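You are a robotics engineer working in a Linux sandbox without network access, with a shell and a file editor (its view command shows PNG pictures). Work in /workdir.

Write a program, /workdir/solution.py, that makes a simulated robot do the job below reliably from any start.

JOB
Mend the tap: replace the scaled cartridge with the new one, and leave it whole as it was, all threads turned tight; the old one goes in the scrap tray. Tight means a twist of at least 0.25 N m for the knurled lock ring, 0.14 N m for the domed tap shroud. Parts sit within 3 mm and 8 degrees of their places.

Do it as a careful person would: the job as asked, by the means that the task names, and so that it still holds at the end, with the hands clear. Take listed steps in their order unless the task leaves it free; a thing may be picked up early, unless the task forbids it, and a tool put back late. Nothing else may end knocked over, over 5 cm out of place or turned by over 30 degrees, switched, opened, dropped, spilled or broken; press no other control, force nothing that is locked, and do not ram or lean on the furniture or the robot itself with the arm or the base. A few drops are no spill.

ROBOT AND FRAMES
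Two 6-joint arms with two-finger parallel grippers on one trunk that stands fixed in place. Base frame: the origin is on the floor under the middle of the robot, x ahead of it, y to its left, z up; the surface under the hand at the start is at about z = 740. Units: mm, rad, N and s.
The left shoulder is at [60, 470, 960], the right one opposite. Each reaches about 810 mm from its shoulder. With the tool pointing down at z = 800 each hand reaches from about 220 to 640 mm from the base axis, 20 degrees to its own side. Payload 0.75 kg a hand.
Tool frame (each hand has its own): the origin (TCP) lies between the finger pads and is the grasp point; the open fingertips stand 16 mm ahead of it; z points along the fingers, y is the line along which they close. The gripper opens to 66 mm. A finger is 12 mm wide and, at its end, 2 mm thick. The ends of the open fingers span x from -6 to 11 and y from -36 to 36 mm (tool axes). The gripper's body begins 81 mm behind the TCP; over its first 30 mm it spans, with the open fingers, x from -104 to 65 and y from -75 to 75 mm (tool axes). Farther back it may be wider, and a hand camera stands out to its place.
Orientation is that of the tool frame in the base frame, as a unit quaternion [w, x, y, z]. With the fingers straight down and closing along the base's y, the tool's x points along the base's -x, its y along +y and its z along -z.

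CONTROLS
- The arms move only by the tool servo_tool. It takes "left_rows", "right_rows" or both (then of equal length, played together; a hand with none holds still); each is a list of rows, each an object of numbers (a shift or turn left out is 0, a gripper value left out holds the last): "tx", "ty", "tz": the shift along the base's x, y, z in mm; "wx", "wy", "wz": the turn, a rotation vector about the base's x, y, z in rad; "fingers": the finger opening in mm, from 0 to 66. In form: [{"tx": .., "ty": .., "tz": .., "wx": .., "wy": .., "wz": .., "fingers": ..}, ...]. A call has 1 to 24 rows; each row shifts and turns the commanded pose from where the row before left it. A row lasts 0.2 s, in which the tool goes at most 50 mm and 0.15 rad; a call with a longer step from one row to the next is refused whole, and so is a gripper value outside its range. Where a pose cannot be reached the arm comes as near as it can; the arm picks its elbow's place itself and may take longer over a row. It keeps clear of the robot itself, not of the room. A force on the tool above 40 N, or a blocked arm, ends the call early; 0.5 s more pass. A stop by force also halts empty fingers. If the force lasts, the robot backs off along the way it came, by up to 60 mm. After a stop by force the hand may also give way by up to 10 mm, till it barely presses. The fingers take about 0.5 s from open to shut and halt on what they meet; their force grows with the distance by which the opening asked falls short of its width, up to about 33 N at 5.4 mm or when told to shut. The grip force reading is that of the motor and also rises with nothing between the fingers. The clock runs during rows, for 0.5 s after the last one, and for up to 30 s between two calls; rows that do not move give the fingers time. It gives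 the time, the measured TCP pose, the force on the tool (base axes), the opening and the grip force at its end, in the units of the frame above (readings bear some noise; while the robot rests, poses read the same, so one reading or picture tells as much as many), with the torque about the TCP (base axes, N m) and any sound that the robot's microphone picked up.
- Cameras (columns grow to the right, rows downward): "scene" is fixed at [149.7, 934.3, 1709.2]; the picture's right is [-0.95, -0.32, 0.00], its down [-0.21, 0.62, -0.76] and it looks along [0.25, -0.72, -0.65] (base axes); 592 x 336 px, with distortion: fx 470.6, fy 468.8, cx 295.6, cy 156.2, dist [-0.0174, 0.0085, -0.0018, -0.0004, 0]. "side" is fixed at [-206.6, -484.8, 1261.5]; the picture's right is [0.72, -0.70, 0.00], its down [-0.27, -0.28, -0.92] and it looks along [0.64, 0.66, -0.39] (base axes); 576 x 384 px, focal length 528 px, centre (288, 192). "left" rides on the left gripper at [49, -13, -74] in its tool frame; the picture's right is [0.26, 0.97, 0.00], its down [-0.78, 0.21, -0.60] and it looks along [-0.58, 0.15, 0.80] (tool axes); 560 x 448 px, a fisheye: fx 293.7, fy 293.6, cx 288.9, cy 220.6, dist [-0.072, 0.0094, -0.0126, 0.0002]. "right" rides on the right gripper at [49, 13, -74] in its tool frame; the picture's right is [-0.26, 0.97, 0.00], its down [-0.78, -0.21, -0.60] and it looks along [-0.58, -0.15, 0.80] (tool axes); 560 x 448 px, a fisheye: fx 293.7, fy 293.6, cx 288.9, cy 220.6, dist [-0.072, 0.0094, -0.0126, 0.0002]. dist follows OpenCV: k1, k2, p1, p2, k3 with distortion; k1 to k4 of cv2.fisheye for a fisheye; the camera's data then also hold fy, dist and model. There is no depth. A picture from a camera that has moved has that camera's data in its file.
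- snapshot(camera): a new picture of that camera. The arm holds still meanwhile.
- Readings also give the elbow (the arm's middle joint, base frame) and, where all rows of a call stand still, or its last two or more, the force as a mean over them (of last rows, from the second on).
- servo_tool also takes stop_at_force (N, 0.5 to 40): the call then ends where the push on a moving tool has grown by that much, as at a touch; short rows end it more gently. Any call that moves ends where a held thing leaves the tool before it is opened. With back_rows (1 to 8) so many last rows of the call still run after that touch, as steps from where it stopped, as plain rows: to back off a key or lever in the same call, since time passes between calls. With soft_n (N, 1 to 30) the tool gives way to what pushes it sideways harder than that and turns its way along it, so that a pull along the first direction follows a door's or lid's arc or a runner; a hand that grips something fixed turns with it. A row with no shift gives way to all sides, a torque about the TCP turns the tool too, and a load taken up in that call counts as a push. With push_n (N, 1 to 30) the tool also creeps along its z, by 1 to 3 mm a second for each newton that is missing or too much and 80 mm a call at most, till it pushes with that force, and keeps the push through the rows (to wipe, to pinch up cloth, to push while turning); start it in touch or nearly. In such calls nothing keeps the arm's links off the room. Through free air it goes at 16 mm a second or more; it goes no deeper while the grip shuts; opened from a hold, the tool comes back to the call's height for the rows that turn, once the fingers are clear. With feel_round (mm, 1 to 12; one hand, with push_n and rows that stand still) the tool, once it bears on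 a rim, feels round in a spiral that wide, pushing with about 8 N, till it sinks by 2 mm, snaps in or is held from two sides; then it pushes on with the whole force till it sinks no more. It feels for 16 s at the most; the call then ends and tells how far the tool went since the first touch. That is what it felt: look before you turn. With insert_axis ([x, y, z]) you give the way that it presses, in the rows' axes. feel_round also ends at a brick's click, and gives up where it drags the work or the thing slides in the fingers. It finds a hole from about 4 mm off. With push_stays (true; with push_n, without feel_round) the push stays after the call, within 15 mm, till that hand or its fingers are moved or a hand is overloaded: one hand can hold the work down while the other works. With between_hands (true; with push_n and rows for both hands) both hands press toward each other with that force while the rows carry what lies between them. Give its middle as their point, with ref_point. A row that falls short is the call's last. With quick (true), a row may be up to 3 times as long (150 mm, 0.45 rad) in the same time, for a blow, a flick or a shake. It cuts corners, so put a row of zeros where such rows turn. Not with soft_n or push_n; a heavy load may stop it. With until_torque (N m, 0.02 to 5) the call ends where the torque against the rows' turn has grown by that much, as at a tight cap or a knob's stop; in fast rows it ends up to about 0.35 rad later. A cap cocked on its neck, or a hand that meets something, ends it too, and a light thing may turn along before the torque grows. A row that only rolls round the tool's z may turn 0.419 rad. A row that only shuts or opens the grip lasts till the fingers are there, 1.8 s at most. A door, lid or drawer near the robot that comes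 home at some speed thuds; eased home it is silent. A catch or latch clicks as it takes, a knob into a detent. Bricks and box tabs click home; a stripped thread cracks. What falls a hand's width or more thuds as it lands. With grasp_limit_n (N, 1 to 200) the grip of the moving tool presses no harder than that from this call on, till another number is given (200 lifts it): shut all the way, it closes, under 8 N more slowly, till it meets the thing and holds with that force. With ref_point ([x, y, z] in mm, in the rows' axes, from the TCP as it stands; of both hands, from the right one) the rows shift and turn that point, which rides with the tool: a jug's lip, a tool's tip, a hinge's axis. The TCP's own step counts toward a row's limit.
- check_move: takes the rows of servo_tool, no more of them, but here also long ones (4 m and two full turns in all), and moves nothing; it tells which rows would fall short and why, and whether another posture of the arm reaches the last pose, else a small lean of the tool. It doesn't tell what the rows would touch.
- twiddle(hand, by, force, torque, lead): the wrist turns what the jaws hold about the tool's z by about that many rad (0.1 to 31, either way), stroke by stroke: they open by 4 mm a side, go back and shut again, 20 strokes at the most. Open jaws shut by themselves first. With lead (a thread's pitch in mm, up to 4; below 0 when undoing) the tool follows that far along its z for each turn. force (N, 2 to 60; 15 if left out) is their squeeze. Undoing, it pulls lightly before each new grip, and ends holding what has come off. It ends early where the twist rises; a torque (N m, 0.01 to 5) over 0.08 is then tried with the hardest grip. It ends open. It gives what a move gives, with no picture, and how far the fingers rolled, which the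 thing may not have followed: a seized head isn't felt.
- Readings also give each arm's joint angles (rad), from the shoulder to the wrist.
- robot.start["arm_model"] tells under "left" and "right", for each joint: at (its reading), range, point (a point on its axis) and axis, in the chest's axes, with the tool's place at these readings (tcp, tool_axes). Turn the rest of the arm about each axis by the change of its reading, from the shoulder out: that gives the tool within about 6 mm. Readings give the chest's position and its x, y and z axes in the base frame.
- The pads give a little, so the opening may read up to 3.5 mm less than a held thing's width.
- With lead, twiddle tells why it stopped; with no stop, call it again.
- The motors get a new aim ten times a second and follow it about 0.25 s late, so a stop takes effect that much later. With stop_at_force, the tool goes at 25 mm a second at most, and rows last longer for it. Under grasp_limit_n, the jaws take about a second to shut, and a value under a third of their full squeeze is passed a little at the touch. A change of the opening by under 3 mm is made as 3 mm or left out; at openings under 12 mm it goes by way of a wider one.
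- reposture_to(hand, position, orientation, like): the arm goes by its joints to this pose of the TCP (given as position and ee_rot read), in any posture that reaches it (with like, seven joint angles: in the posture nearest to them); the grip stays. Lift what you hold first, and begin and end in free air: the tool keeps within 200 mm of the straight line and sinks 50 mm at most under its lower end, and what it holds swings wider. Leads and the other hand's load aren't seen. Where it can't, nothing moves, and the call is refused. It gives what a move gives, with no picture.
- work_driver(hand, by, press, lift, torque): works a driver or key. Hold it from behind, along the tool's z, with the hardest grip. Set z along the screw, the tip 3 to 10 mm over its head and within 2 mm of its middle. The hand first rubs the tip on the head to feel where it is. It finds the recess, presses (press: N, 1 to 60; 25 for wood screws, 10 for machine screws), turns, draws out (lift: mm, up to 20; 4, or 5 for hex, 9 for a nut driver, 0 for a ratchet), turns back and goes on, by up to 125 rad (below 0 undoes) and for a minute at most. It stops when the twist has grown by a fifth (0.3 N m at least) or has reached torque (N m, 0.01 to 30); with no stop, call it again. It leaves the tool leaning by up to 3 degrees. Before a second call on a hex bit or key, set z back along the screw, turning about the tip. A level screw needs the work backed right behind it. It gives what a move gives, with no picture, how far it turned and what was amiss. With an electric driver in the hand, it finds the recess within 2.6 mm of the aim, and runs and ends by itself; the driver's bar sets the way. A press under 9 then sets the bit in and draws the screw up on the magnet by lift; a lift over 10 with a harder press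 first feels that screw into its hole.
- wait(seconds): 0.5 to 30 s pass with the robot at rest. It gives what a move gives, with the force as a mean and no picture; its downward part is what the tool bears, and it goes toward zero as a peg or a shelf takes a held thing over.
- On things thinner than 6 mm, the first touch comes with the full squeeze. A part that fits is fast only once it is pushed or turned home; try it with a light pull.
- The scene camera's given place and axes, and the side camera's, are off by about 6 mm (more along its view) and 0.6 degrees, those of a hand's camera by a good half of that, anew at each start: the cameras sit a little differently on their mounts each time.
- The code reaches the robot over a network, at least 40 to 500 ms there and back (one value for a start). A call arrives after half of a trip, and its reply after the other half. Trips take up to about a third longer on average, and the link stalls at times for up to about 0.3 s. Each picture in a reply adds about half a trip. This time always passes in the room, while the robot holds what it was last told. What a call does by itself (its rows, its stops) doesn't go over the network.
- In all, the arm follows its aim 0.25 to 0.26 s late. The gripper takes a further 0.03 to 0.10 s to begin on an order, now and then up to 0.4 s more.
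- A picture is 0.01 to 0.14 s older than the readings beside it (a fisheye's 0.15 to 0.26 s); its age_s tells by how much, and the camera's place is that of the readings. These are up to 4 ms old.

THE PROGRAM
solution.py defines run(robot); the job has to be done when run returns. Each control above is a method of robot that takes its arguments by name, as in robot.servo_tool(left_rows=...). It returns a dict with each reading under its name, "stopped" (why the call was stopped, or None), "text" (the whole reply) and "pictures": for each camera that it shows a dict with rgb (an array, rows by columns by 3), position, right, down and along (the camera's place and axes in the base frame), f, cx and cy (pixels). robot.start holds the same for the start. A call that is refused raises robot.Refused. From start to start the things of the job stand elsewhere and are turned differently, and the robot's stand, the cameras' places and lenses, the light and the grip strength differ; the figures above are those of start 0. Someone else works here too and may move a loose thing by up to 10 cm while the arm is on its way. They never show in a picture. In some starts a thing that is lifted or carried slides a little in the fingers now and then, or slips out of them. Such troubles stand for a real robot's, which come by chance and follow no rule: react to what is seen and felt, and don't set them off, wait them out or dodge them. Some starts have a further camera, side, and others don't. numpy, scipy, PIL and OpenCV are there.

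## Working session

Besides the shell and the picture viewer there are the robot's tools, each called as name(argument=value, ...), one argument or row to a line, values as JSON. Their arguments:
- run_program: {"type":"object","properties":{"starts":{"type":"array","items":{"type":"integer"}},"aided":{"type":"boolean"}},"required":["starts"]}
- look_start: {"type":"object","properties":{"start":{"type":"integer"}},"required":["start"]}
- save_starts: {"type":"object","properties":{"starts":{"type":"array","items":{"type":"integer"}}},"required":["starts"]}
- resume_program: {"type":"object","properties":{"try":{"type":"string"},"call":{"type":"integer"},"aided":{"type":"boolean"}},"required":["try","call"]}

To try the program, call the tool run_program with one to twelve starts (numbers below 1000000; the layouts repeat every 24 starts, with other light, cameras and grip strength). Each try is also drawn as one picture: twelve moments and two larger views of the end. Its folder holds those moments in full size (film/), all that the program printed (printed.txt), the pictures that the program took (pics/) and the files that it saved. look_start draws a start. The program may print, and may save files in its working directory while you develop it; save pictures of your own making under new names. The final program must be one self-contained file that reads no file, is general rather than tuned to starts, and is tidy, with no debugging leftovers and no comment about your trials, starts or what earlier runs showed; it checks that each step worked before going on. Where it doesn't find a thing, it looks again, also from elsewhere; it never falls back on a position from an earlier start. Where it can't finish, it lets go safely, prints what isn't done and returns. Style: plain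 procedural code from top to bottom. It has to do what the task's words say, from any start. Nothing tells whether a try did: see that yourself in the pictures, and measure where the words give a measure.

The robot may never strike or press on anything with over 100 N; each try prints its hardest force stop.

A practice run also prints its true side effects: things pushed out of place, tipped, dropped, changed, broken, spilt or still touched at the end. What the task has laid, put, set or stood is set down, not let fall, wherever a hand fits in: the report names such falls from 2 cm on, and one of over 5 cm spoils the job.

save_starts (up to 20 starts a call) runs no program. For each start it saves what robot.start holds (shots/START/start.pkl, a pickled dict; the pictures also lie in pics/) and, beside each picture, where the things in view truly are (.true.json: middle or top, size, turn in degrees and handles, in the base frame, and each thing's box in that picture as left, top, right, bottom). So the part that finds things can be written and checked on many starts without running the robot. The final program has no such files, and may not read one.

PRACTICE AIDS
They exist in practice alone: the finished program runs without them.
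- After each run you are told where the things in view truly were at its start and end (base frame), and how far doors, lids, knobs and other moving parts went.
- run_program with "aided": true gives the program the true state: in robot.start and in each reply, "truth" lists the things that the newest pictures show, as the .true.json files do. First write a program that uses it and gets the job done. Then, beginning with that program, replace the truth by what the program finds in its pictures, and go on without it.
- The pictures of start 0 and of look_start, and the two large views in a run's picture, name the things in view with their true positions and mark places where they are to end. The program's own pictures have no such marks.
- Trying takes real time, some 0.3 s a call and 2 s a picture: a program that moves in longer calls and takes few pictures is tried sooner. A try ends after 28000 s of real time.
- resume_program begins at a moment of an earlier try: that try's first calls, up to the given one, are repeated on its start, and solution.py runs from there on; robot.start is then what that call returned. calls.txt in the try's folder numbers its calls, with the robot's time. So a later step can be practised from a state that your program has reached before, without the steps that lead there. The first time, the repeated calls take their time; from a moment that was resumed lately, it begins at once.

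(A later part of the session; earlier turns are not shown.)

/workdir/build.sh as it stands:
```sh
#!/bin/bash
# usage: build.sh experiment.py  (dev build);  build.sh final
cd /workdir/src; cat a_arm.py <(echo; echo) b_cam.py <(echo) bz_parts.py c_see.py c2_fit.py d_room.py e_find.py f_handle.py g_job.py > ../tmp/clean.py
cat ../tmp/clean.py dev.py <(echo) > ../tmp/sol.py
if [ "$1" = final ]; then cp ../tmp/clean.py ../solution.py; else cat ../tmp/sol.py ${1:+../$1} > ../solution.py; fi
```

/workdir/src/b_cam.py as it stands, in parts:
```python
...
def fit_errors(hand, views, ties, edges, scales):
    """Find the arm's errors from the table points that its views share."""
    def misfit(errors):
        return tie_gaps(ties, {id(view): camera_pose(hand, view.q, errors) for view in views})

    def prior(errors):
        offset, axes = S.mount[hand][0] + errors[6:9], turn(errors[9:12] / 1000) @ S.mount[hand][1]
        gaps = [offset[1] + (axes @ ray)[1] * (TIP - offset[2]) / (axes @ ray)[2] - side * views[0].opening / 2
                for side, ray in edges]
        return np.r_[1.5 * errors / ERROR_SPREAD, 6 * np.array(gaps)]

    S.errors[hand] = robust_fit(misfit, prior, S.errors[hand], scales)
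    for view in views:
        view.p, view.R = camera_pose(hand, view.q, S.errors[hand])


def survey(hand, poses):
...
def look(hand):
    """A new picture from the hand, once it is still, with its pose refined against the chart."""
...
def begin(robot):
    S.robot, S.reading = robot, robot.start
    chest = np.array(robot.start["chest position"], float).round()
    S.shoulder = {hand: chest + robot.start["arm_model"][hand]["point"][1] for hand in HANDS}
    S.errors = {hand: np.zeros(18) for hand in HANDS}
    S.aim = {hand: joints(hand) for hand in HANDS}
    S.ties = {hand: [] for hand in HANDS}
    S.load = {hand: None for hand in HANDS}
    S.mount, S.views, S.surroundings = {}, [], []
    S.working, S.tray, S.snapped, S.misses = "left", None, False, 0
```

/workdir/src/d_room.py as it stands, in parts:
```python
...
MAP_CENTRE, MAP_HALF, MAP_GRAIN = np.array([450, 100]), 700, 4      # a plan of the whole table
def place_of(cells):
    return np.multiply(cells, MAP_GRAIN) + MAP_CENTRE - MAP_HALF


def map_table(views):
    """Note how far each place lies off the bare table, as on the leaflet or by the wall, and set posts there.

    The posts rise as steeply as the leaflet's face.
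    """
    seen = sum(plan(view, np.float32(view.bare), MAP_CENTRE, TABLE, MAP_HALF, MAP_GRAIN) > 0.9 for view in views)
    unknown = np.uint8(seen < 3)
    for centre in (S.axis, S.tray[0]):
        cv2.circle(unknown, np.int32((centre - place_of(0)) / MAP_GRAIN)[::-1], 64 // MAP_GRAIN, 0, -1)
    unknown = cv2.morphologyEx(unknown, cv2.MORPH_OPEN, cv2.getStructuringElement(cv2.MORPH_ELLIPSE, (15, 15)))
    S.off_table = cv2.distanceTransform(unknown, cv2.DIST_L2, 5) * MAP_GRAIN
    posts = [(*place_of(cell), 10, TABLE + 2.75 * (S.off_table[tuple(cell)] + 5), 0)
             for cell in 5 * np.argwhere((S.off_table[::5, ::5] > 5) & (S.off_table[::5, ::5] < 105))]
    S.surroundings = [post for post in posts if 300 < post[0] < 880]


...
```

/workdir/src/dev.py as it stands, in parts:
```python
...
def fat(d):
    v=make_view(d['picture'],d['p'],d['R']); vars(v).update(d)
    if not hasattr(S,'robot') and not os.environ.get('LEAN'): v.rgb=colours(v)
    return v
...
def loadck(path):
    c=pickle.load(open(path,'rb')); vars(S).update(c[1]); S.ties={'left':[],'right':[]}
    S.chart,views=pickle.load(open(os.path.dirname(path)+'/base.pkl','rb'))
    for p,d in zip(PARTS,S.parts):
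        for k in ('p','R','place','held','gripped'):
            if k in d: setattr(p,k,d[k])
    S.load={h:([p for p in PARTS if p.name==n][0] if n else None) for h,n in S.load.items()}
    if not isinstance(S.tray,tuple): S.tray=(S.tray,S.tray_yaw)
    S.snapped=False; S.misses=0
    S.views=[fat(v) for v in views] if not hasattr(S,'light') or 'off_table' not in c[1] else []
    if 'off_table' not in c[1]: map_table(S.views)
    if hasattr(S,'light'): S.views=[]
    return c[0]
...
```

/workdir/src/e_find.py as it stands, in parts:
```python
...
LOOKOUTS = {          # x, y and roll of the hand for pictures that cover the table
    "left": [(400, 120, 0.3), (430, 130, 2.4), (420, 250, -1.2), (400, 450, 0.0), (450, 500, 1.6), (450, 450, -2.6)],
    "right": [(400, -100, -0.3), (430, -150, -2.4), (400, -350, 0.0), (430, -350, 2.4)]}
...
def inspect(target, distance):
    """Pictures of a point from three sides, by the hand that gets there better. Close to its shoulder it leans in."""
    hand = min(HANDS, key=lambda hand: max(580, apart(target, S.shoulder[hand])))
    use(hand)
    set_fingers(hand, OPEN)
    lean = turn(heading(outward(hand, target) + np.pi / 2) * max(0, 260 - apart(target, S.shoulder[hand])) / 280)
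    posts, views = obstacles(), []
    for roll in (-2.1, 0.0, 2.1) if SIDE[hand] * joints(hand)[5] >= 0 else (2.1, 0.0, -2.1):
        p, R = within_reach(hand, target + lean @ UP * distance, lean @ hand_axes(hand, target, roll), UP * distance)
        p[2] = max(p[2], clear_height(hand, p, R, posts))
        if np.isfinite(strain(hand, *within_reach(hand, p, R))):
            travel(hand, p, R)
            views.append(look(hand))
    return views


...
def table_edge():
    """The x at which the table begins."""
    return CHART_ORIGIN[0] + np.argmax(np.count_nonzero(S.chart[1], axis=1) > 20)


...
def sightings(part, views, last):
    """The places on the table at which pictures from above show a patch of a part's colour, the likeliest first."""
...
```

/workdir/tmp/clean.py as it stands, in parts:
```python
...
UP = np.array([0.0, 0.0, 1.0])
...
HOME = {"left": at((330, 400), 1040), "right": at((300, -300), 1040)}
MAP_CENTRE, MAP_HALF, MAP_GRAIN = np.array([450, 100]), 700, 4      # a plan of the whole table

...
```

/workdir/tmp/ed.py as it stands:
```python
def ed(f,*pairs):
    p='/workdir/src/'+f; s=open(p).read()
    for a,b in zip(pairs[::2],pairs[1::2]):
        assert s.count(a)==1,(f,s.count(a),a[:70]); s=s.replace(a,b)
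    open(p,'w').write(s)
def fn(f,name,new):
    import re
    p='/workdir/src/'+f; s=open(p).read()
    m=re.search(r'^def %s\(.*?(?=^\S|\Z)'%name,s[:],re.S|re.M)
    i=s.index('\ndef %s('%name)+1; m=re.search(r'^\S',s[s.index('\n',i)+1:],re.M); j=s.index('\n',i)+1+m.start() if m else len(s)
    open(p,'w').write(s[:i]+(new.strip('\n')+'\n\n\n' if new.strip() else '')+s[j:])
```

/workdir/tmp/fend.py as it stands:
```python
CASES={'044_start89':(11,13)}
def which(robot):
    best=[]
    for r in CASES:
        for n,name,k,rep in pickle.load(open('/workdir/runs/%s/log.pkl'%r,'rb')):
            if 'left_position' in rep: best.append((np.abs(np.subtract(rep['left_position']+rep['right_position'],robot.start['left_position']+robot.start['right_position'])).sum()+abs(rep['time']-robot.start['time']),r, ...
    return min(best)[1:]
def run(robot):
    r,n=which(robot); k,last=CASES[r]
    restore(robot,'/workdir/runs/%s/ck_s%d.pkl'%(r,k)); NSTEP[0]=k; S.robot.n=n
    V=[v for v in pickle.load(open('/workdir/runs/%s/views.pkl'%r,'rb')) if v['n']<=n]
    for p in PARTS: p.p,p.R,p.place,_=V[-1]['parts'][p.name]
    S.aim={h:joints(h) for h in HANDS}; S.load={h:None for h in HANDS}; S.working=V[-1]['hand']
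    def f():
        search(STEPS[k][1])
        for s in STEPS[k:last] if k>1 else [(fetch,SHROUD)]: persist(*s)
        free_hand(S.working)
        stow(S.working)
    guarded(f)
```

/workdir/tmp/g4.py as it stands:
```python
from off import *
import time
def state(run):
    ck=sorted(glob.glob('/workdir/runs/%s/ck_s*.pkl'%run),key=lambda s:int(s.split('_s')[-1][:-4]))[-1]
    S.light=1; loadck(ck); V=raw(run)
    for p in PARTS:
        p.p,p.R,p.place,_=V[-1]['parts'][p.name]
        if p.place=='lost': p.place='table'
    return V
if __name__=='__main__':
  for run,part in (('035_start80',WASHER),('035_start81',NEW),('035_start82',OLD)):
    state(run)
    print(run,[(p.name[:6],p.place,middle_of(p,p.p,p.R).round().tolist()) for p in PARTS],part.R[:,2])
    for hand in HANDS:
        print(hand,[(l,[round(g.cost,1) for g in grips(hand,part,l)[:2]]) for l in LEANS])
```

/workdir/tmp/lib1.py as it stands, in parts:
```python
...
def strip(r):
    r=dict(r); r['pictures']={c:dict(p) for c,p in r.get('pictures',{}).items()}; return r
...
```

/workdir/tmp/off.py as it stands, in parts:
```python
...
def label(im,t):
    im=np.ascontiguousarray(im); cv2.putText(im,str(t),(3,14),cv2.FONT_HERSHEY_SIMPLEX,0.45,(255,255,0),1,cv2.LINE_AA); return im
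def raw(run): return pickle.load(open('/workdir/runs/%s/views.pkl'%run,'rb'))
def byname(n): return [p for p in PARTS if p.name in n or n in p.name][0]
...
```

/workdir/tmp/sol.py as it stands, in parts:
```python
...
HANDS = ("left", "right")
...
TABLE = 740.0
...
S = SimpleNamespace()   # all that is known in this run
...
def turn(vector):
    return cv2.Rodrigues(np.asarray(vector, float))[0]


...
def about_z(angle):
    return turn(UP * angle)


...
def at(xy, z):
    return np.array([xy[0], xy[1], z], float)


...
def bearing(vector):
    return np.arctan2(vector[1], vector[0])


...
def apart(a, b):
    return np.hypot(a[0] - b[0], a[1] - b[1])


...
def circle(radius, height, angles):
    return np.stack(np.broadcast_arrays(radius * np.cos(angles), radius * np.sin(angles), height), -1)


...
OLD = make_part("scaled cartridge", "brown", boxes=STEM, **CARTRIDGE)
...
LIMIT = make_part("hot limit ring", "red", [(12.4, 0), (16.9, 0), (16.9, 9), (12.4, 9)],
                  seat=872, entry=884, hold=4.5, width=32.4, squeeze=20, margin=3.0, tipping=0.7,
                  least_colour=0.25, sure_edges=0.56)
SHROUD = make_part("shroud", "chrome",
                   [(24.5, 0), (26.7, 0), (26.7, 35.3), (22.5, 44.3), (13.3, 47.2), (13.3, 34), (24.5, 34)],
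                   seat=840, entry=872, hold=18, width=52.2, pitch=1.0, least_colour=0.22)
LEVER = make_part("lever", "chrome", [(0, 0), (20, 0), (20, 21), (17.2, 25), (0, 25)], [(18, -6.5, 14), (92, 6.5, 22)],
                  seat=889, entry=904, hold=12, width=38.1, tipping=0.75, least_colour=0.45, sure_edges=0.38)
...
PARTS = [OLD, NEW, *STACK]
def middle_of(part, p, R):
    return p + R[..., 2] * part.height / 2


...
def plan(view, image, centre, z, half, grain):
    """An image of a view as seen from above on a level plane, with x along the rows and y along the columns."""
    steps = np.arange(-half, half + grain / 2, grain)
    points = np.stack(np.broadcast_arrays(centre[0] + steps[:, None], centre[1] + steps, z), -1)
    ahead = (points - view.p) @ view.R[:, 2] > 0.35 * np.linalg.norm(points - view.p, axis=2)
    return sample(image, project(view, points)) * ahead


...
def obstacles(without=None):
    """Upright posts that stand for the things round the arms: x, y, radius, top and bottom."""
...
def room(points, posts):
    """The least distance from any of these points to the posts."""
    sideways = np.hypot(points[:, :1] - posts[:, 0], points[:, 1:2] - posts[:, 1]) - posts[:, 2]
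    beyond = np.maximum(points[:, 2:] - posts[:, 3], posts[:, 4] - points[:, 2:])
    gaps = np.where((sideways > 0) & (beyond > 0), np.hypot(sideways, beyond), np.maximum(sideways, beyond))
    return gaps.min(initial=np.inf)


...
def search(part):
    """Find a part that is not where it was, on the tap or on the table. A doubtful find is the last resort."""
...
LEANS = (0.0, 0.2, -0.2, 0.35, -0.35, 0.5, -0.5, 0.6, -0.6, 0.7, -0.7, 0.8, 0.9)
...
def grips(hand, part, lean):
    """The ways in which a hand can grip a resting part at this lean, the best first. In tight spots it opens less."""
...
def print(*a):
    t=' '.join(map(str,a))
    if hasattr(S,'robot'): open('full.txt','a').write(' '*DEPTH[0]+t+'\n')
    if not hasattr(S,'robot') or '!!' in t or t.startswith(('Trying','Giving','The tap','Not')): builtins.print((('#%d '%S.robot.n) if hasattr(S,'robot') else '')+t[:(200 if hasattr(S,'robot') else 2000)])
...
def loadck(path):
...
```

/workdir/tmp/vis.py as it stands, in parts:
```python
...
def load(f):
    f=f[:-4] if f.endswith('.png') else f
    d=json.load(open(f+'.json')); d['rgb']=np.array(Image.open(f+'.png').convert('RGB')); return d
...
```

```bash
cd /workdir/tmp && cat > x9.py <<'EOF'
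from g4 import *
import off as O, re
cases=[l for f in ('o1.txt','o2.txt') for l in open(f) if ' none ' in l]
cases=sorted(cases)[int(sys.argv[1])::2]
last=None
for l in cases:
    run=l.split()[0]; part=[p for p in PARTS if p.name in l][0]; m=np.array(re.search(r'\[(.*)\]',l).group(1).split(),float)
    if run!=last: vars(S).clear(); loadck('/workdir/runs/%s/ck_s7.pkl'%run); S.views=[]; last=run
    keep=(part.p.copy(),part.R.copy(),part.place)
    R=about_z(bearing(m)+np.pi/2)@turn([0,np.pi/2,0]) if 'lying' in l else np.eye(3)
    part.R=R; part.p=at(S.axis+m[:2],TABLE-(part.hull@R[2]).min())-at(R[:2,2]*part.height/2,0); part.place='table'
    res=[]
    for reach,leans in ((597,(0.1,-0.1,0.27,-0.27,0.42,-0.42)),(607,LEANS),(607,(0.1,-0.1,0.27,-0.27,0.42,-0.42))):
        O.REACH=reach
        res.append(any(grips(h,part,le) for le in leans for h in HANDS))
    O.REACH=597
    print(l.strip(),res)
    part.p,part.R,part.place=keep
EOF
(timeout 560 python -u x9.py 0 > o3.txt 2>&1 &  timeout 560 python -u x9.py 1 > o4.txt 2>&1; wait); cat o3.txt o4.txt | sort -k2
```

```text
052_start103 hot limit ring none [   4. -174.  744.] [False, False, False]
053_start110 hot limit ring none [ 78. -28. 744.] [False, False, False]
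052_start102 hot limit ring none [ 83. -24. 744.] [False, False, False]
052_start98 hot limit ring none [ 88.  42. 744.] [False, False, False]
052_start98 hot limit ring none [ 92.  91. 744.] [False, False, False]
052_start102 hot limit ring none [ 94. -58. 744.] [False, False, False]
052_start101 hot limit ring none [-72.  31. 744.] [False, False, False]
052_start99 hot limit ring none [-86. 156. 744.] [False, False, False]
052_start100 hot limit ring none [113.  -6. 744.] [False, True, False]
052_start98 hot limit ring none [134. -97. 744.] [False, True, False]
052_start98 hot limit ring none [147.  28. 744.] [False, False, False]
052_start102 lock ring none [ 75.  86. 754.] [False, False, False]
053_start104 lock ring none [110.  32. 764.] lying [False, False, False]
052_start102 lock ring none [118.  86. 754.] [False, False, False]
052_start100 lock ring none [121.  21. 764.] lying [False, False, False]
052_start98 lock ring none [136.  95. 754.] [False, False, False]
052_start98 lock ring none [163.  93. 764.] lying [False, False, False]
052_start102 lock ring none [573. 319. 764.] lying [False, False, False]
053_start111 new cartridge none [-25.  82. 758.] lying [False, False, False]
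052_start102 new cartridge none [-282.  -11.  758.] lying [False, False, False]
052_start100 new cartridge none [106. -25. 758.] lying [False, False, False]
053_start111 new cartridge none [106. -46. 758.] lying [False, False, False]
052_start97 new cartridge none [111.  29. 758.] lying [False, False, False]
053_start104 new cartridge none [117.  10. 758.] lying [False, False, False]
052_start102 new cartridge none [147.  42. 758.] lying [True, False, True]
052_start102 new cartridge none [179. -62. 758.] lying [False, False, False]
052_start101 shroud none [ 88. -29. 764.] [False, False, False]
052_start98 shroud none [ 92.  26. 767.] lying [False, False, False]
053_start111 shroud none [ 98. -14. 764.] [False, False, False]
053_start110 shroud none [101. -81. 764.] [False, False, False]
053_start109 shroud none [104. -56. 764.] [True, True, True]
052_start98 shroud none [149.   9. 767.] lying [False, False, False]
052_start103 thrust washer none [  57. -155.  743.] [False, False, False]
052_start102 thrust washer none [ 76.   0. 743.] [False, False, False]
053_start111 thrust washer none [ 78.  57. 743.] [False, False, False]
052_start98 thrust washer none [ 82.  72. 743.] [False, False, False]
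053_start110 thrust washer none [ 83.  23. 743.] [False, False, False]
052_start102 thrust washer none [ 83.  31. 743.] [False, False, False]
053_start104 thrust washer none [ 93. -30. 743.] [False, False, False]
053_start109 thrust washer none [ 94. -37. 743.] [False, False, False]
053_start106 thrust washer none [ 98. -60. 743.] [False, False, False]
052_start101 thrust washer none [143.  16. 743.] [False, False, False]
052_start100 thrust washer none [161. -99. 743.] [False, False, False]
```

```bash
cd /workdir/tmp && cat > x10.py <<'EOF'
from g4 import *
import off as O
vars(S).clear(); loadck('/workdir/runs/052_start99/ck_s10.pkl'); S.views=[]
for p in (LIMIT,SHROUD,LEVER,OLD): p.place='gone'
S.tray=(np.array([480.,-300.]),0)
part={'L':LIMIT,'S':SHROUD}[sys.argv[1]]
fixed=obstacles(); fixed=fixed[fixed[:,4]==0]
t0=time.time()
print('    '+' '.join('%4d'%y for y in range(140,-141,-20)))
for x in range(150,-141,-20):
    row=[]
    for y in range(140,-141,-20):
        part.R=np.eye(3); part.p=at(S.axis+[x,y],TABLE); part.place='table'
        if room(part.p+part.hull,fixed)<-3: row.append('   #'); continue
        best=None
        for lean in LEANS:
            for h in HANDS:
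                if apart(part.p,S.shoulder[h])<740 and not best:
                    g=grips(h,part,lean)
                    if g: best=h[0]+'%.0f'%g[0].cost
        row.append('%4s'%(best or '-'))
    print('%4d'%x+' '.join(row))
EOF
(timeout 560 python -u x10.py L > o3.txt 2>&1 &  timeout 560 python -u x10.py S > o4.txt 2>&1; wait); cat o3.txt o4.txt
```

```text
     140  120  100   80   60   40   20    0  -20  -40  -60  -80 -100 -120 -140
 150  l4    -    -    -    -    -    -    -   l3  l14   l3  l15    -    -    -
 130  l4    -    -    -    -    -    -    -  l15   l3   l3   l3  l15    -   r1
 110 l15  l15    -    -    -    -    -    -    -    -    -    -  l15   l3  r13
  90  l2  l15  l15    -    -    -    -    -    -    -    -    -   l3  l14  r14
  70  l2  l14   l7    -    -    -    -    -    -    #    -    -  r14   l2   l2
  50  l2   l2   l2    -    #    #    #    #    #    #    #    -  l19   l3  r13
  30  l2   l2   l6    #    #    #    #    #    #    #    #  r19  l19   l2   l1
  10  l2   l1   l2  l15    #    #    #    #    #    #    #  r15  l19  l14   l1
 -10  l1   l2   l6  l19    #    #    #    #    #    #    #  r15   l7   l2  l13
 -30  l0   l1   l2  l14    #    #    #    #    #    #    #    #   l2   l1   l1
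 -50  l0   l0   l1   l2    #    #    #    #    #    #    #   l2   l1   l1   l1
 -70  l0   l0   l0   l1   l2    #  l15  l14  l14  l14   l2   l1   l0   l1  l13
 -90  l0   l0   l0   l0   l1   l2   l2   l6   l2   l2   l1   l0   l0   l0   l1
-110  l0   l0   l0   l0   l0   l0   l0   l1   l0   l0   l0   l0   l0   l0   l0
-130  l0   l0   l0   l0   l0   l0   l0   l0   l0   l0   l0   l0   l0   l0   l0
     140  120  100   80   60   40   20    0  -20  -40  -60  -80 -100 -120 -140
 150  l4    -    -    -    -    -    -    -   l3   l2   l3  l15  l15    -    -
 130  l3  l15    -    -    -    -    -    -   l3  l15   l3   l3   l3   l3  r13
 110  l3  l15    -    -    -    -    -    -    -    -    -    -  l15   l3   r1
  90 l14  l14  l15    -    -    -    -    -    -    -    -    -  l15   l2  r13
  70  l2   l2  l15    -    #    #    #    #    #    #    #    -   r3   l3   l2
  50  l2   l2  l14    #    #    #    #    #    #    #    #    #  r15   l3  r13
  30  l1   l1   l2    #    #    #    #    #    #    #    #    #   r2   l3   l2
  10  l2   l2  l14    #    #    #    #    #    #    #    #    #   r1   l2   l1
 -10  l1   l2   l2    #    #    #    #    #    #    #    #    #   r2   l2   l1
 -30  l0   l1   l2    #    #    #    #    #    #    #    #    #   l2   l1   l1
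 -50  l0   l0   l1    #    #    #    #    #    #    #    #    #   l1   l1   l1
 -70  l0   l0   l0   l1    #    #    #    #    #    #    #   l1   l0   l1  l13
 -90  l0   l0   l0   l0   l1   l2   l2   l2   l2   l2   l1   l0   l0   l0   l1
-110  l0   l0   l0   l0   l0   l0   l1   l1   l0   l0   l0   l0   l0   l0   l0
-130  l0   l0   l0   l0   l0   l0   l0   l0   l0   l0   l0   l0   l0   l0   l0
```

```bash
cd /workdir/tmp && cat > e_3.py <<'EOF'
from ed import *
ed('d_room.py','''    seen = sum(plan(view, np.float32(view.bare), MAP_CENTRE, TABLE, MAP_HALF, MAP_GRAIN) > 0.9 for view in views)
    unknown = np.uint8(seen < 3)
''','''    for view in views:
        S.times_bare += plan(view, np.float32(view.bare), MAP_CENTRE, TABLE, MAP_HALF, MAP_GRAIN) > 0.9
    unknown = np.uint8(S.times_bare < 3)
''')
ed('b_cam.py','''    S.mount, S.views, S.surroundings = {}, [], []
''','''    S.mount, S.views, S.surroundings, S.times_bare = {}, [], [], np.zeros((2 * MAP_HALF // MAP_GRAIN + 1,) * 2)
''')
ed('e_find.py','''            views.append(look(hand))
        fresh =''','''            views.append(look(hand))
        map_table(views[-len(LOOKOUTS[hand]):])
        fresh =''')
ed('dev.py','''    S.views=[fat(v) for v in views] if not hasattr(S,'light') or 'off_table' not in c[1] else []
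    if 'off_table' not in c[1]: map_table(S.views)
''','''    S.views=[fat(v) for v in views] if not hasattr(S,'light') or 'times_bare' not in c[1] else []
    if 'times_bare' not in c[1]: S.times_bare=np.zeros((351,351)); map_table(S.views)
''')
EOF
python e_3.py && cd .. && ./build.sh && cd tmp && cat > x11.py <<'EOF'
from off import *
def pic(t,marks=()):
    im=np.zeros((*S.off_table.shape,3),np.uint8); im[:]=(0,150,150); im[S.off_table>0]=(120,40,40); im[S.off_table>=12]=(200,60,60)
    for x,y,*_ in obstacles(): cv2.circle(im,np.int32((np.array([x,y])-place_of(0))/4)[::-1],0,(255,255,0),-1)
    for k,xy in enumerate(marks): cv2.circle(im,np.int32((xy-place_of(0))/4)[::-1],6-k,(255,255,255),1)
    im[int((table_edge()-place_of(0)[0])/4)]=255
    return label(im[80:310][::-1,::-1],'%s %d'%(t,len(S.surroundings)))
rows=[]
for run in ['053_start108','053_start109','053_start111','035_start87','042_start93']:
    ck=sorted(glob.glob('/workdir/runs/%s/ck_s*.pkl'%run),key=lambda s:int(s.split('_s')[-1][:-4]))[-1]
    vars(S).clear(); loadck(ck); S.views=[]; V=raw(run)
    L=[v for v in V if v['tag'].startswith(('places_to_try','search','scan')) and v['n']>pickle.load(open(ck,'rb'))[0]]
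    print(run,len(L),set(v['tag'] for v in V[-40:]))
    ims=[pic(run)]
    if L:
        for p in PARTS: p.p,p.R,p.place,_=L[0]['parts'][p.name]
        part=byname(L[0]['part']); last=middle_of(part,part.p,part.R)
    views=[]
    for a,b in ((0,6),(6,10),(10,40)):
        new=[fat(v) for v in L[a:b]]; map_table(new); views=(views+new)[:10]
        s=sightings(part,views,last)[:5] if views else []; print('   ',[x.tolist() for x in s]); ims.append(pic(run,s))
    rows.append(np.hstack(ims))
Image.fromarray(np.vstack(rows)).save('g1.png')
EOF
timeout 500 python -u x11.py
```

```text
053_start108 90 {'inspect shroud', 'places_to_try shroud'}
    [[666, -376], [790, -384], [690, -468], [602, 224], [578, 704]]
    [[694, 720], [578, 704], [450, 556], [778, -360], [682, 136]]
    [[314, 780], [210, 788], [694, 720], [438, 788], [578, 704]]
053_start109 80 {'inspect shroud', 'places_to_try shroud'}
    [[226, 784], [306, 784], [678, -24], [442, 784], [518, 784]]
    [[226, 784], [306, 784], [674, -20], [622, 656], [630, 716]]
    [[226, 784], [306, 784], [674, -20], [622, 656], [630, 716]]
053_start111 86 {'places_to_try thrust washer', 'inspect thrust washer'}
    [[574, 240], [446, 560], [382, 304], [566, -468], [610, -296]]
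    [[574, 240], [450, 560], [382, 304], [566, -468], [578, -504]]
    [[574, 240], [450, 560], [382, 304], [566, -468], [578, -504]]
035_start87 60 {'inspect shroud', 'search shroud'}
    [[214, 464], [614, -396], [626, -440], [638, -476], [582, 704]]
    [[214, 464], [582, 704], [702, 720], [450, 560], [638, -476]]
    [[214, 464], [206, 788], [582, 704], [702, 720], [450, 560]]
042_start93 60 {'search lock ring', 'inspect lock ring'}
    [[502, -244], [514, 28], [494, -188], [482, 120]]
    [[482, 120]]
    [[482, 120]]
```

View /workdir/tmp/g1.png

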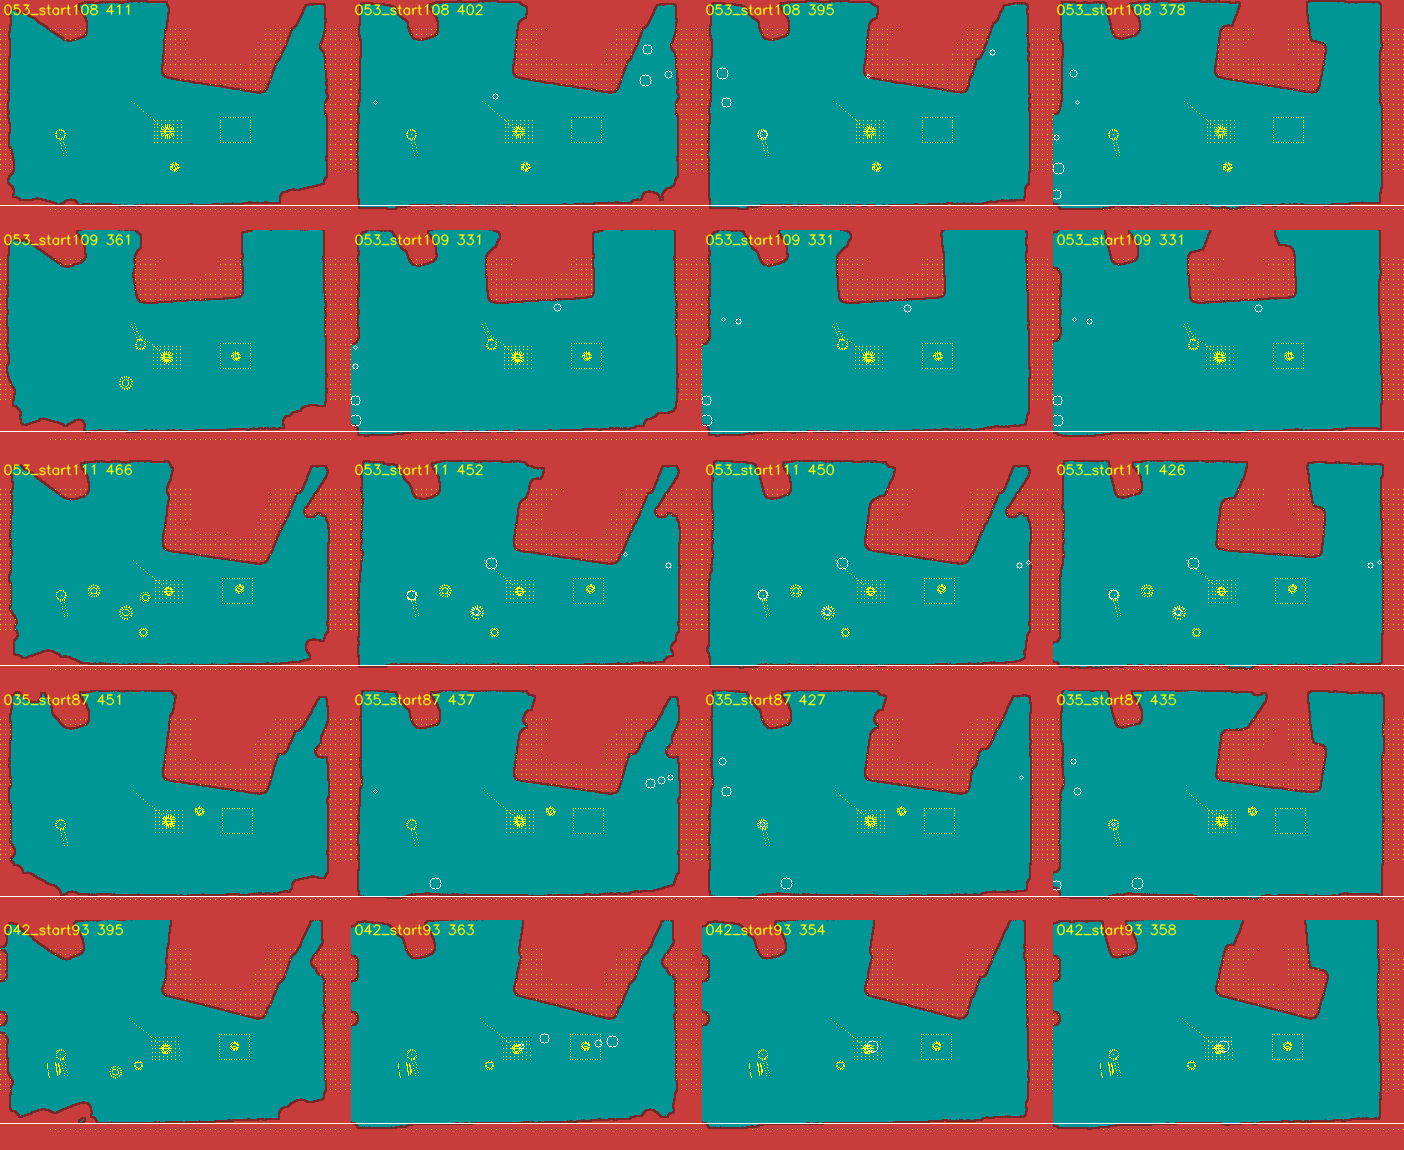

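```bash
cd /workdir/tmp && cat > e_4.py <<'EOF'
from ed import *
ed('d_room.py','np.array([450, 100]), 700, 4','np.array([450, 120]), 760, 4')
ed('dev.py','np.zeros((351,351))','np.zeros((381,381))')
EOF
python e_4.py && cd .. && ./build.sh && awk 'length>120' tmp/clean.py; cd tmp && sed -i 's/im\[80:310\]/im[95:325]/' x11.py && timeout 500 python -u x11.py
```

```text
    ways += [(point + shift * np.cross(UP, line), line, width, 12) for point, line, width, _ in ways for shift in (-4, 4)]
053_start108 90 {'places_to_try shroud', 'inspect shroud'}
    [[666, -376], [790, -384], [822, -440], [582, 744], [574, 708]]
    [[702, 724], [582, 744], [574, 708], [450, 556], [778, -360]]
    [[702, 724], [582, 744], [574, 708], [450, 556], [778, -360]]
053_start109 80 {'places_to_try shroud', 'inspect shroud'}
    [[678, -24], [586, 748], [578, 708], [534, 244], [470, -232]]
    [[702, 724], [674, -20], [622, 656], [630, 716], [534, 244]]
    [[702, 724], [674, -20], [622, 656], [630, 716], [534, 244]]
053_start111 86 {'places_to_try thrust washer', 'inspect thrust washer'}
    [[574, 240], [446, 560], [382, 304], [610, -296], [566, -468]]
    [[574, 240], [450, 560], [382, 304], [566, -468], [574, -504]]
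    [[574, 240], [450, 560], [382, 304], [566, -468], [574, -504]]
035_start87 60 {'search shroud', 'inspect shroud'}
    [[214, 464], [614, -396], [626, -440], [638, -476], [590, 748]]
    [[214, 464], [718, 736], [590, 748], [578, 708], [450, 560]]
    [[214, 464], [718, 736], [590, 748], [578, 708], [450, 560]]
042_start93 60 {'search lock ring', 'inspect lock ring'}
    [[502, -244], [514, 28], [494, -188], [482, 120]]
    [[482, 120]]
    [[482, 120]]
```

```bash
cd /workdir/tmp && cat > e_5.py <<'EOF'
from ed import *
ed('f_handle.py','''    ways += [(point + shift * np.cross(UP, line), line, width, 12) for point, line, width, _ in ways for shift in (-4, 4)]
''','''    ways += [(UP * part.hold + shift * np.cross(UP, line), line, part.width, 12) for shift in (-4, 4) for line in lines]
''')
EOF
python e_5.py; sed -i "1s/.*/CASES={'053_start106':(7,8),'042_start91':(7,8)}/" fend.py; cd ..; ./build.sh tmp/fend.py; awk 'length>120' tmp/clean.py; ls runs/053_start106 runs/042_start91; tail -3 runs/053_start106/calls.txt runs/042_start91/calls.txt
```

```text
runs/042_start91:
base.pkl
calls.txt
ck_s0.pkl
ck_s1.pkl
ck_s2.pkl
ck_s3.pkl
ck_s4.pkl
ck_s5.pkl
ck_s6.pkl
ck_s7.pkl
film
film.png
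fits.pkl
full.txt
log.pkl
pics
printed.txt
solution.py
views.pkl

runs/053_start106:
base.pkl
calls.txt
ck_s0.pkl
ck_s1.pkl
ck_s2.pkl
ck_s3.pkl
ck_s4.pkl
ck_s5.pkl
ck_s6.pkl
ck_s7.pkl
film
film.png
fits.pkl
full.txt
log.pkl
pics
printed.txt
solution.py
views.pkltail: option used in invalid context -- 3
```

```bash
cd /workdir; for r in 053_start106 042_start91; do tail -n 4 runs/$r/calls.txt | cut -c1-150; tail -n 8 runs/$r/full.txt | cut -c1-200; done
```

```text
678 1392.8 s servo_tool
679 1394.7 s servo_tool
680 1395.8 s servo_tool
681 1400.1 s servo_tool
free_hand(left) #675
Not done: put on the new cartridge.
Not done: put on the thrust washer.
Not done: put on the lock ring.
Not done: put on the hot limit ring.
Not done: put on the shroud.
Not done: put on the lever.
cpu 315 calls 681 views 95 mem 244
549 966.6 s servo_tool
550 969.0 s servo_tool
551 969.9 s servo_tool
552 973.9 s servo_tool
free_hand(right) #546
Not done: put on the new cartridge.
Not done: put on the thrust washer.
Not done: put on the lock ring.
Not done: put on the hot limit ring.
Not done: put on the shroud.
Not done: put on the lever.
cpu 142 calls 552 views 69 mem 227
```

resume_program(
  try="053_start106",
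  call=681,
  aided=true,
)

```text
start 106: the program ran to its end; ended at 2021 s after 270 calls; force stops 1, the hardest at 40 N; side effects: none; picture: runs/054_start106/film.png
truly, at the start (base frame, mm): new cartridge middle [472.0, -16.0, 779.0], turned 69.0 degrees; domed tap shroud middle [470.0, 135.0, 864.0], turned -90.0 degrees; tap lever middle [434.0, 135.0, 902.0], turned -90.0 degrees; scrap tray top [475.0, -140.0, 744.0], turned -90.0 degrees; scrap tray middle [475.0, -140.0, 751.0], turned -90.0 degrees
truly, at the end (base frame, mm): 
#763 Trying again: the fingers did not close on the new cartridge.
```

resume_program(
  try="042_start91",
  call=552,
  aided=true,
)

```text
start 91: the program ran to its end; ended at 1250 s after 144 calls; force stops 0; side effects: tap cartridge old was dropped, not set down; picture: runs/055_start91/film.png
truly, at the start (base frame, mm): new cartridge middle [593.0, -58.0, 779.0], turned 33.0 degrees; domed tap shroud middle [470.0, 135.0, 864.0], turned -90.0 degrees; tap lever middle [434.0, 135.0, 902.0], turned -90.0 degrees; scrap tray top [475.0, -140.0, 744.0], turned -90.0 degrees; scrap tray middle [475.0, -140.0, 751.0], turned -90.0 degrees
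truly, at the end (base frame, mm): new cartridge middle [468.0, 135.0, 865.0], turned -86.0 degrees; thrust washer middle [280.0, 258.0, 743.0], turned -133.0 degrees; hot limit ring middle [473.0, 351.0, 744.0], turned -95.0 degrees; knurled lock ring middle [387.0, 190.0, 754.0], turned -153.0 degrees; domed tap shroud middle [377.0, 302.0, 764.0], turned 157.0 degrees; tap lever middle [413.0, 554.0, 752.0], turned -78.0 degrees; scaled cartridge middle [477.0, -140.0, 761.0], turned -161.0 degrees; scrap tray top [475.0, -139.0, 744.0], turned -90.0 degrees; scrap tray middle [475.0, -139.0, 751.0], turned -90.0 degrees
```

```bash
cd /workdir; for r in 054_start106 055_start91; do echo == $r; cat runs/$r/full.txt | cut -c1-210; done
```

```text
== 054_start106
search(new cartridge) #681
 fit_near(new cartridge, [625. 312. 756.]) #681
  fit fit_near new cartridge v2 OK e 0.46 c 0.80 mid [625.1 312.4 756.1] tilt 91.9 moved [-0.   0.1  0.1] | true d [-0.4 -2.1  1.9] tilt 90
CK s7 691
put_on(new cartridge) #691
 take_off(new cartridge) #691
 search(new cartridge) #691
  fit_near(new cartridge, [625. 312. 756.]) #691
   fit fit_near new cartridge v5 OK e 0.45 c 0.80 mid [625.1 312.3 756.4] tilt 91.5 moved [-0.  -0.1  0.3] | true d [-0.3 -2.1  1.6] tilt 90
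 ferry(new cartridge) #701
  carry(new cartridge, [[490. 290. 740.] [350.   0. 740.]]) #701
   pick_up(new cartridge, left lean 0.20 cost 15.9) #701
    fit locate new cartridge v6 OK e 0.56 c 0.56 mid [626.  311.9 756.2] tilt 91.4 moved [ 0.9 -0.4 -0.3] | true d [-1.3 -1.6  1.8] tilt 90
   set_down(left, [490. 290. 740.]) #716
    fit see_load new cartridge v7 OK e 0.49 c 0.41 mid [489.8 288.  786.6] tilt 90.3 moved [ 0.7 -1.7  1.2] | true d [-1.4  1.1  0.4] tilt 90
    search(new cartridge) #727
     fit_near(new cartridge, [488. 291. 758.]) #727
      fit fit_near new cartridge v10 OK e 0.55 c 0.83 mid [486.  291.8 757.1] tilt 90.3 moved [-2.   1.3 -0.5] | true d [-1.5  0.3  0.9] tilt 90
 search(new cartridge) #739
  fit_near(new cartridge, [486. 292. 757.]) #739
   fit fit_near new cartridge v13 OK e 0.56 c 0.83 mid [486.  291.8 757.1] tilt 89.8 moved [ 0. -0.  0.] | true d [-1.5  0.3  0.9] tilt 90
 ferry(new cartridge) #749
  carry(new cartridge, [[490. 290. 740.] [350.   0. 740.]]) #749
   pick_up(new cartridge, left lean -0.70 cost 1.2) #749
    fit locate new cartridge v14 OK e 0.61 c 0.78 mid [486.  291.8 757.4] tilt 90.2 moved [-0.  -0.   0.3] | true d [-1.4  0.3  0.6] tilt 90
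Trying again: the fingers did not close on the new cartridge.
free_hand(left) #763
search(new cartridge) #767
 fit_near(new cartridge, [486. 292. 757.]) #767
  fit fit_near new cartridge v17 OK e 0.49 c 0.83 mid [495.3 290.5 756.6] tilt 90.5 moved [ 9.3 -1.3 -0.7] | true d [-10.7   1.7   1.4] tilt 90
put_on(new cartridge) #778
 take_off(new cartridge) #778
 search(new cartridge) #778
  fit_near(new cartridge, [495. 290. 757.]) #778
   fit fit_near new cartridge v20 OK e 0.52 c 0.83 mid [494.8 290.4 757.2] tilt 89.7 moved [-0.5 -0.   0.5] | true d [-1.3  0.6  0.8] tilt 90
 ferry(new cartridge) #789
  carry(new cartridge, [[490. 290. 740.] [350.   0. 740.]]) #789
   pick_up(new cartridge, left lean 0.00 cost 2.2) #789
    fit locate new cartridge v21 OK e 0.55 c 0.82 mid [494.6 290.6 757.7] tilt 90.3 moved [-0.2  0.2  0.5] | true d [-1.1  0.4  0.3] tilt 90
   set_down(left, [490. 290. 740.]) #805
    fit see_load new cartridge v22 OK e 0.51 c 0.67 mid [487.9 290.6 780.8] tilt 92.4 moved [-1.1 -0.7 -0.8] | true d [0.6 0.4 1.2] tilt 93
    search(new cartridge) #818
     fit_near(new cartridge, [491. 288. 758.]) #818
      fit fit_near new cartridge v25 OK e 0.53 c 0.82 mid [490.9 288.4 756.6] tilt 91.5 moved [-0.2  0.2 -0.9] | true d [ 0.5 -0.3  1.4] tilt 90
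 search(new cartridge) #829
  fit_near(new cartridge, [491. 288. 757.]) #829
   fit fit_near new cartridge v28 OK e 0.53 c 0.83 mid [490.9 288.3 756.7] tilt 90.7 moved [-0.1 -0.1  0.1] | true d [ 0.6 -0.3  1.3] tilt 90
 ferry(new cartridge) #840
  carry(new cartridge, [[490. 290. 740.] [350.   0. 740.]]) #840
   pick_up(new cartridge, left lean 0.60 cost 1.5) #840
    fit locate new cartridge v29 OK e 0.52 c 0.87 mid [490.9 288.  757.1] tilt 89.9 moved [ 0.  -0.2  0.4] | true d [ 0.6 -0.   0.9] tilt 90
   set_down(left, [490. 290. 740.]) #851
    fit see_load new cartridge v30 OK e 0.44 c 0.42 mid [490.3 291.2 805.3] tilt 3.6 moved [ 0.4 -0.1 -0.2] | true d [  1.2  -3.2 -47.3] tilt 90
    search(new cartridge) #861
     fit_near(new cartridge, [491. 289. 780.]) #861
      fit fit_near new cartridge v33 OK e 0.46 c 0.88 mid [493.5 292.1 779. ] tilt 0.2 moved [ 2.1  2.9 -1.3] | true d [0.4 0.4 0. ] tilt 0 dyaw 0
 search(new cartridge) #872
  fit_near(new cartridge, [493. 292. 779.]) #872
   fit fit_near new cartridge v36 OK e 0.47 c 0.89 mid [493.5 292.2 779.1] tilt 0.2 moved [0.  0.  0.1] | true d [ 0.4  0.4 -0.1] tilt 0 dyaw 1
 pick_up(new cartridge, left lean 0.00 cost 0.1) #882
  fit locate new cartridge v37 OK e 0.46 c 0.92 mid [493.6 292.2 779. ] tilt 0.0 moved [0.  0.1 0. ] | true d [ 0.3  0.3 -0. ] tilt 0 dyaw 1
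 fit see_load new cartridge v38 OK e 0.44 c 0.59 mid [467.9 127.1 907.2] tilt 0.5 moved [0.2 0.2 0.4] | true d [  26.   165.4 -128.2] tilt 0 dyaw -77
 fit see_load new cartridge v39 OK e 0.43 c 0.60 mid [467.3 127.4 900.7] tilt 0.0 moved [-0.1 -0.1  0.1] | true d [  26.6  165.1 -121.7] tilt 0 dyaw -76
 sink(new cartridge, [469. 128. 880.], R) #906
  -> True z-seat 0.1
 press_home(new cartridge) #921
     ~#932 stopped in row 18 (left hand): the force on the tool passed its limit at 40 N (the readings are from after the stop); the commanded pose is now the measured one
 fit found_on_tap new cartridge v42 OK e 0.41 c 0.80 mid [467.1 127.9 864.9] tilt 0.8 moved [-0.2  0.6 -0.1] | true d [ 26.8 164.6 -85.9] tilt 0 dyaw -76
free_hand(left) #944
cpu 163 calls 951 views 43 mem 263
== 055_start91
search(new cartridge) #552
 fit_near(new cartridge, [430. -56. 757.]) #552
  fit fit_near new cartridge v2 OK e 0.53 c 0.84 mid [430.  -56.5 756.8] tilt 90.5 moved [ 0.   0.  -0.1] | true d [ 0.8 -1.7  1.2] tilt 90
CK s7 562
put_on(new cartridge) #562
 take_off(new cartridge) #562
 search(new cartridge) #562
  fit_near(new cartridge, [430. -56. 757.]) #562
   fit fit_near new cartridge v5 OK e 0.52 c 0.83 mid [430.1 -56.5 756.6] tilt 90.1 moved [ 0.  -0.  -0.1] | true d [ 0.8 -1.7  1.4] tilt 90
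 ferry(new cartridge) #572
  carry(new cartridge, [[350.   0. 740.] [340. 400. 740.]]) #572
   pick_up(new cartridge, right lean 0.70 cost 15.2) #572
    fit locate new cartridge v6 OK e 0.48 c 0.56 mid [430.6 -56.5 757. ] tilt 90.1 moved [0.5 0.  0.4] | true d [ 0.2 -1.7  1. ] tilt 90
   set_down(right, [350.   0. 740.]) #585
    fit see_load new cartridge v7 NO e 0.14 c 0.22 mid [347.3  -0.6 802.9] tilt 2.2 moved [ 0.4 -0.9 -0.7] | true d [-0.3 -0.4  0.1] tilt 0 dyaw 76
    fit locate new cartridge v8 OK e 0.42 c 0.85 mid [351.5  -0.9 779. ] tilt 0.0 moved [-0.2 -2.  -0. ] | true d [-0.5 -0.1  0. ] tilt 0 dyaw 82
 search(new cartridge) #599
  fit_near(new cartridge, [351.  -1. 779.]) #599
   fit fit_near new cartridge v11 OK e 0.47 c 0.86 mid [351.4  -0.7 779. ] tilt 0.2 moved [-0.1  0.2  0. ] | true d [-0.4 -0.3 -0. ] tilt 0 dyaw 0
 pick_up(new cartridge, left lean 0.00 cost 0.5) #611
  fit locate new cartridge v12 OK e 0.48 c 0.88 mid [351.3  -0.5 779. ] tilt 0.0 moved [-0.1  0.3  0. ] | true d [-0.3 -0.6 -0. ] tilt 0 dyaw 0
 fit see_load new cartridge v13 OK e 0.41 c 0.55 mid [470.4 134.2 905.6] tilt 0.6 moved [ 0.3  1.1 -0.2] | true d [ 0.2 -0.5  0.4] tilt 0 dyaw 1
 fit see_load new cartridge v14 OK e 0.42 c 0.55 mid [470.9 133.8 901. ] tilt 0.2 moved [ 0.  -0.2 -0.1] | true d [-0.2 -0.1  0. ] tilt 0 dyaw 1
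 sink(new cartridge, [471. 132. 880.], R) #652
  -> True z-seat -0.2
 press_home(new cartridge) #666
 fit found_on_tap new cartridge v17 OK e 0.41 c 0.81 mid [469.7 133.5 864. ] tilt 0.3 moved [-0.4 -0.3 -1. ] | true d [-0.1  0.4  1. ] tilt 0 dyaw 4
free_hand(left) #689
cpu 58 calls 696 views 18 mem 227
```

```bash
cd /workdir/tmp; python - <<'EOF'
import pickle
L=pickle.load(open('/workdir/runs/054_start106/log.pkl','rb'))
for n,name,k,r in L:
    if 755<=n<=765: print(n,name,{a:(b if 'rows' not in a else (len(b),b[0].get('fingers'))) for a,b in k.items()},r.get('left_position'),r.get('left_grip_width'),r.get('left_gripper_force'),r.get('stopped'))
EOF
cd ../runs; grep -h -B3 "did not close" */full.txt | grep -E "pick_up|did not close|unscrew|screw_on|take_off" | cut -c1-120 | head -60; echo; cat */full.txt | grep -oE "pick_up\((new|scaled) cartridge, (left|right) lean -?[0-9.]+" | awk '{print $NF}' | sort | uniq -c
```

```text
755 servo_tool {'left_rows': (1, None)} [490.7, 341.4, 813.1] 45.0 0.0 None
756 snapshot {'camera': 'left'} None None None None
757 servo_tool {'left_rows': (2, None)} [488.2, 336.6, 806.3] 45.0 0.0 None
758 servo_tool {'left_rows': (10, None)} [481.5, 298.7, 761.1] 45.0 0.0 None
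759 servo_tool {'left_rows': (2, None)} [480.3, 297.4, 757.4] 45.0 0.0 None
760 servo_tool {'left_rows': (2, None)} [480.5, 296.5, 758.5] 45.0 0.1 None
761 servo_tool {'left_rows': (2, 0.0), 'grasp_limit_n': 200} [480.6, 296.4, 758.6] 32.7 33.1 None
762 servo_tool {'left_rows': (3, None)} [480.4, 296.2, 758.9] 32.7 32.7 None
763 servo_tool {'left_rows': (2, 44.7)} [480.1, 296.1, 759.2] 44.7 0.1 None
764 servo_tool {'left_rows': (3, None)} [480.2, 296.1, 759.3] 44.7 0.2 None
765 servo_tool {'left_rows': (3, None)} [480.3, 296.0, 759.4] 44.7 0.1 None
TROUBLE the fingers did not close on the scaled cartridge
Trying again: the fingers did not close on the lever.
take_off(hot limit ring) #132
Trying again: the fingers did not close on the hot limit ring.
 pick_up(new cartridge, left lean 0.00 cost 1.3) #327
Trying again: the fingers did not close on the new cartridge.
take_off(hot limit ring) #154
Trying again: the fingers did not close on the hot limit ring.
Trying again: the fingers did not close on the shroud.
  pick_up(scaled cartridge, right lean 0.60 cost 2.8) #421
Trying again: the fingers did not close on the scaled cartridge.
   pick_up(new cartridge, left lean -0.70 cost 1.2) #749
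Trying again: the fingers did not close on the new cartridge.

      1 -0.50
      1 -0.60
      4 -0.70
    139 0.00
     25 0.20
     20 0.35
     13 0.50
     11 0.60
      5 0.70
      5 0.80
```

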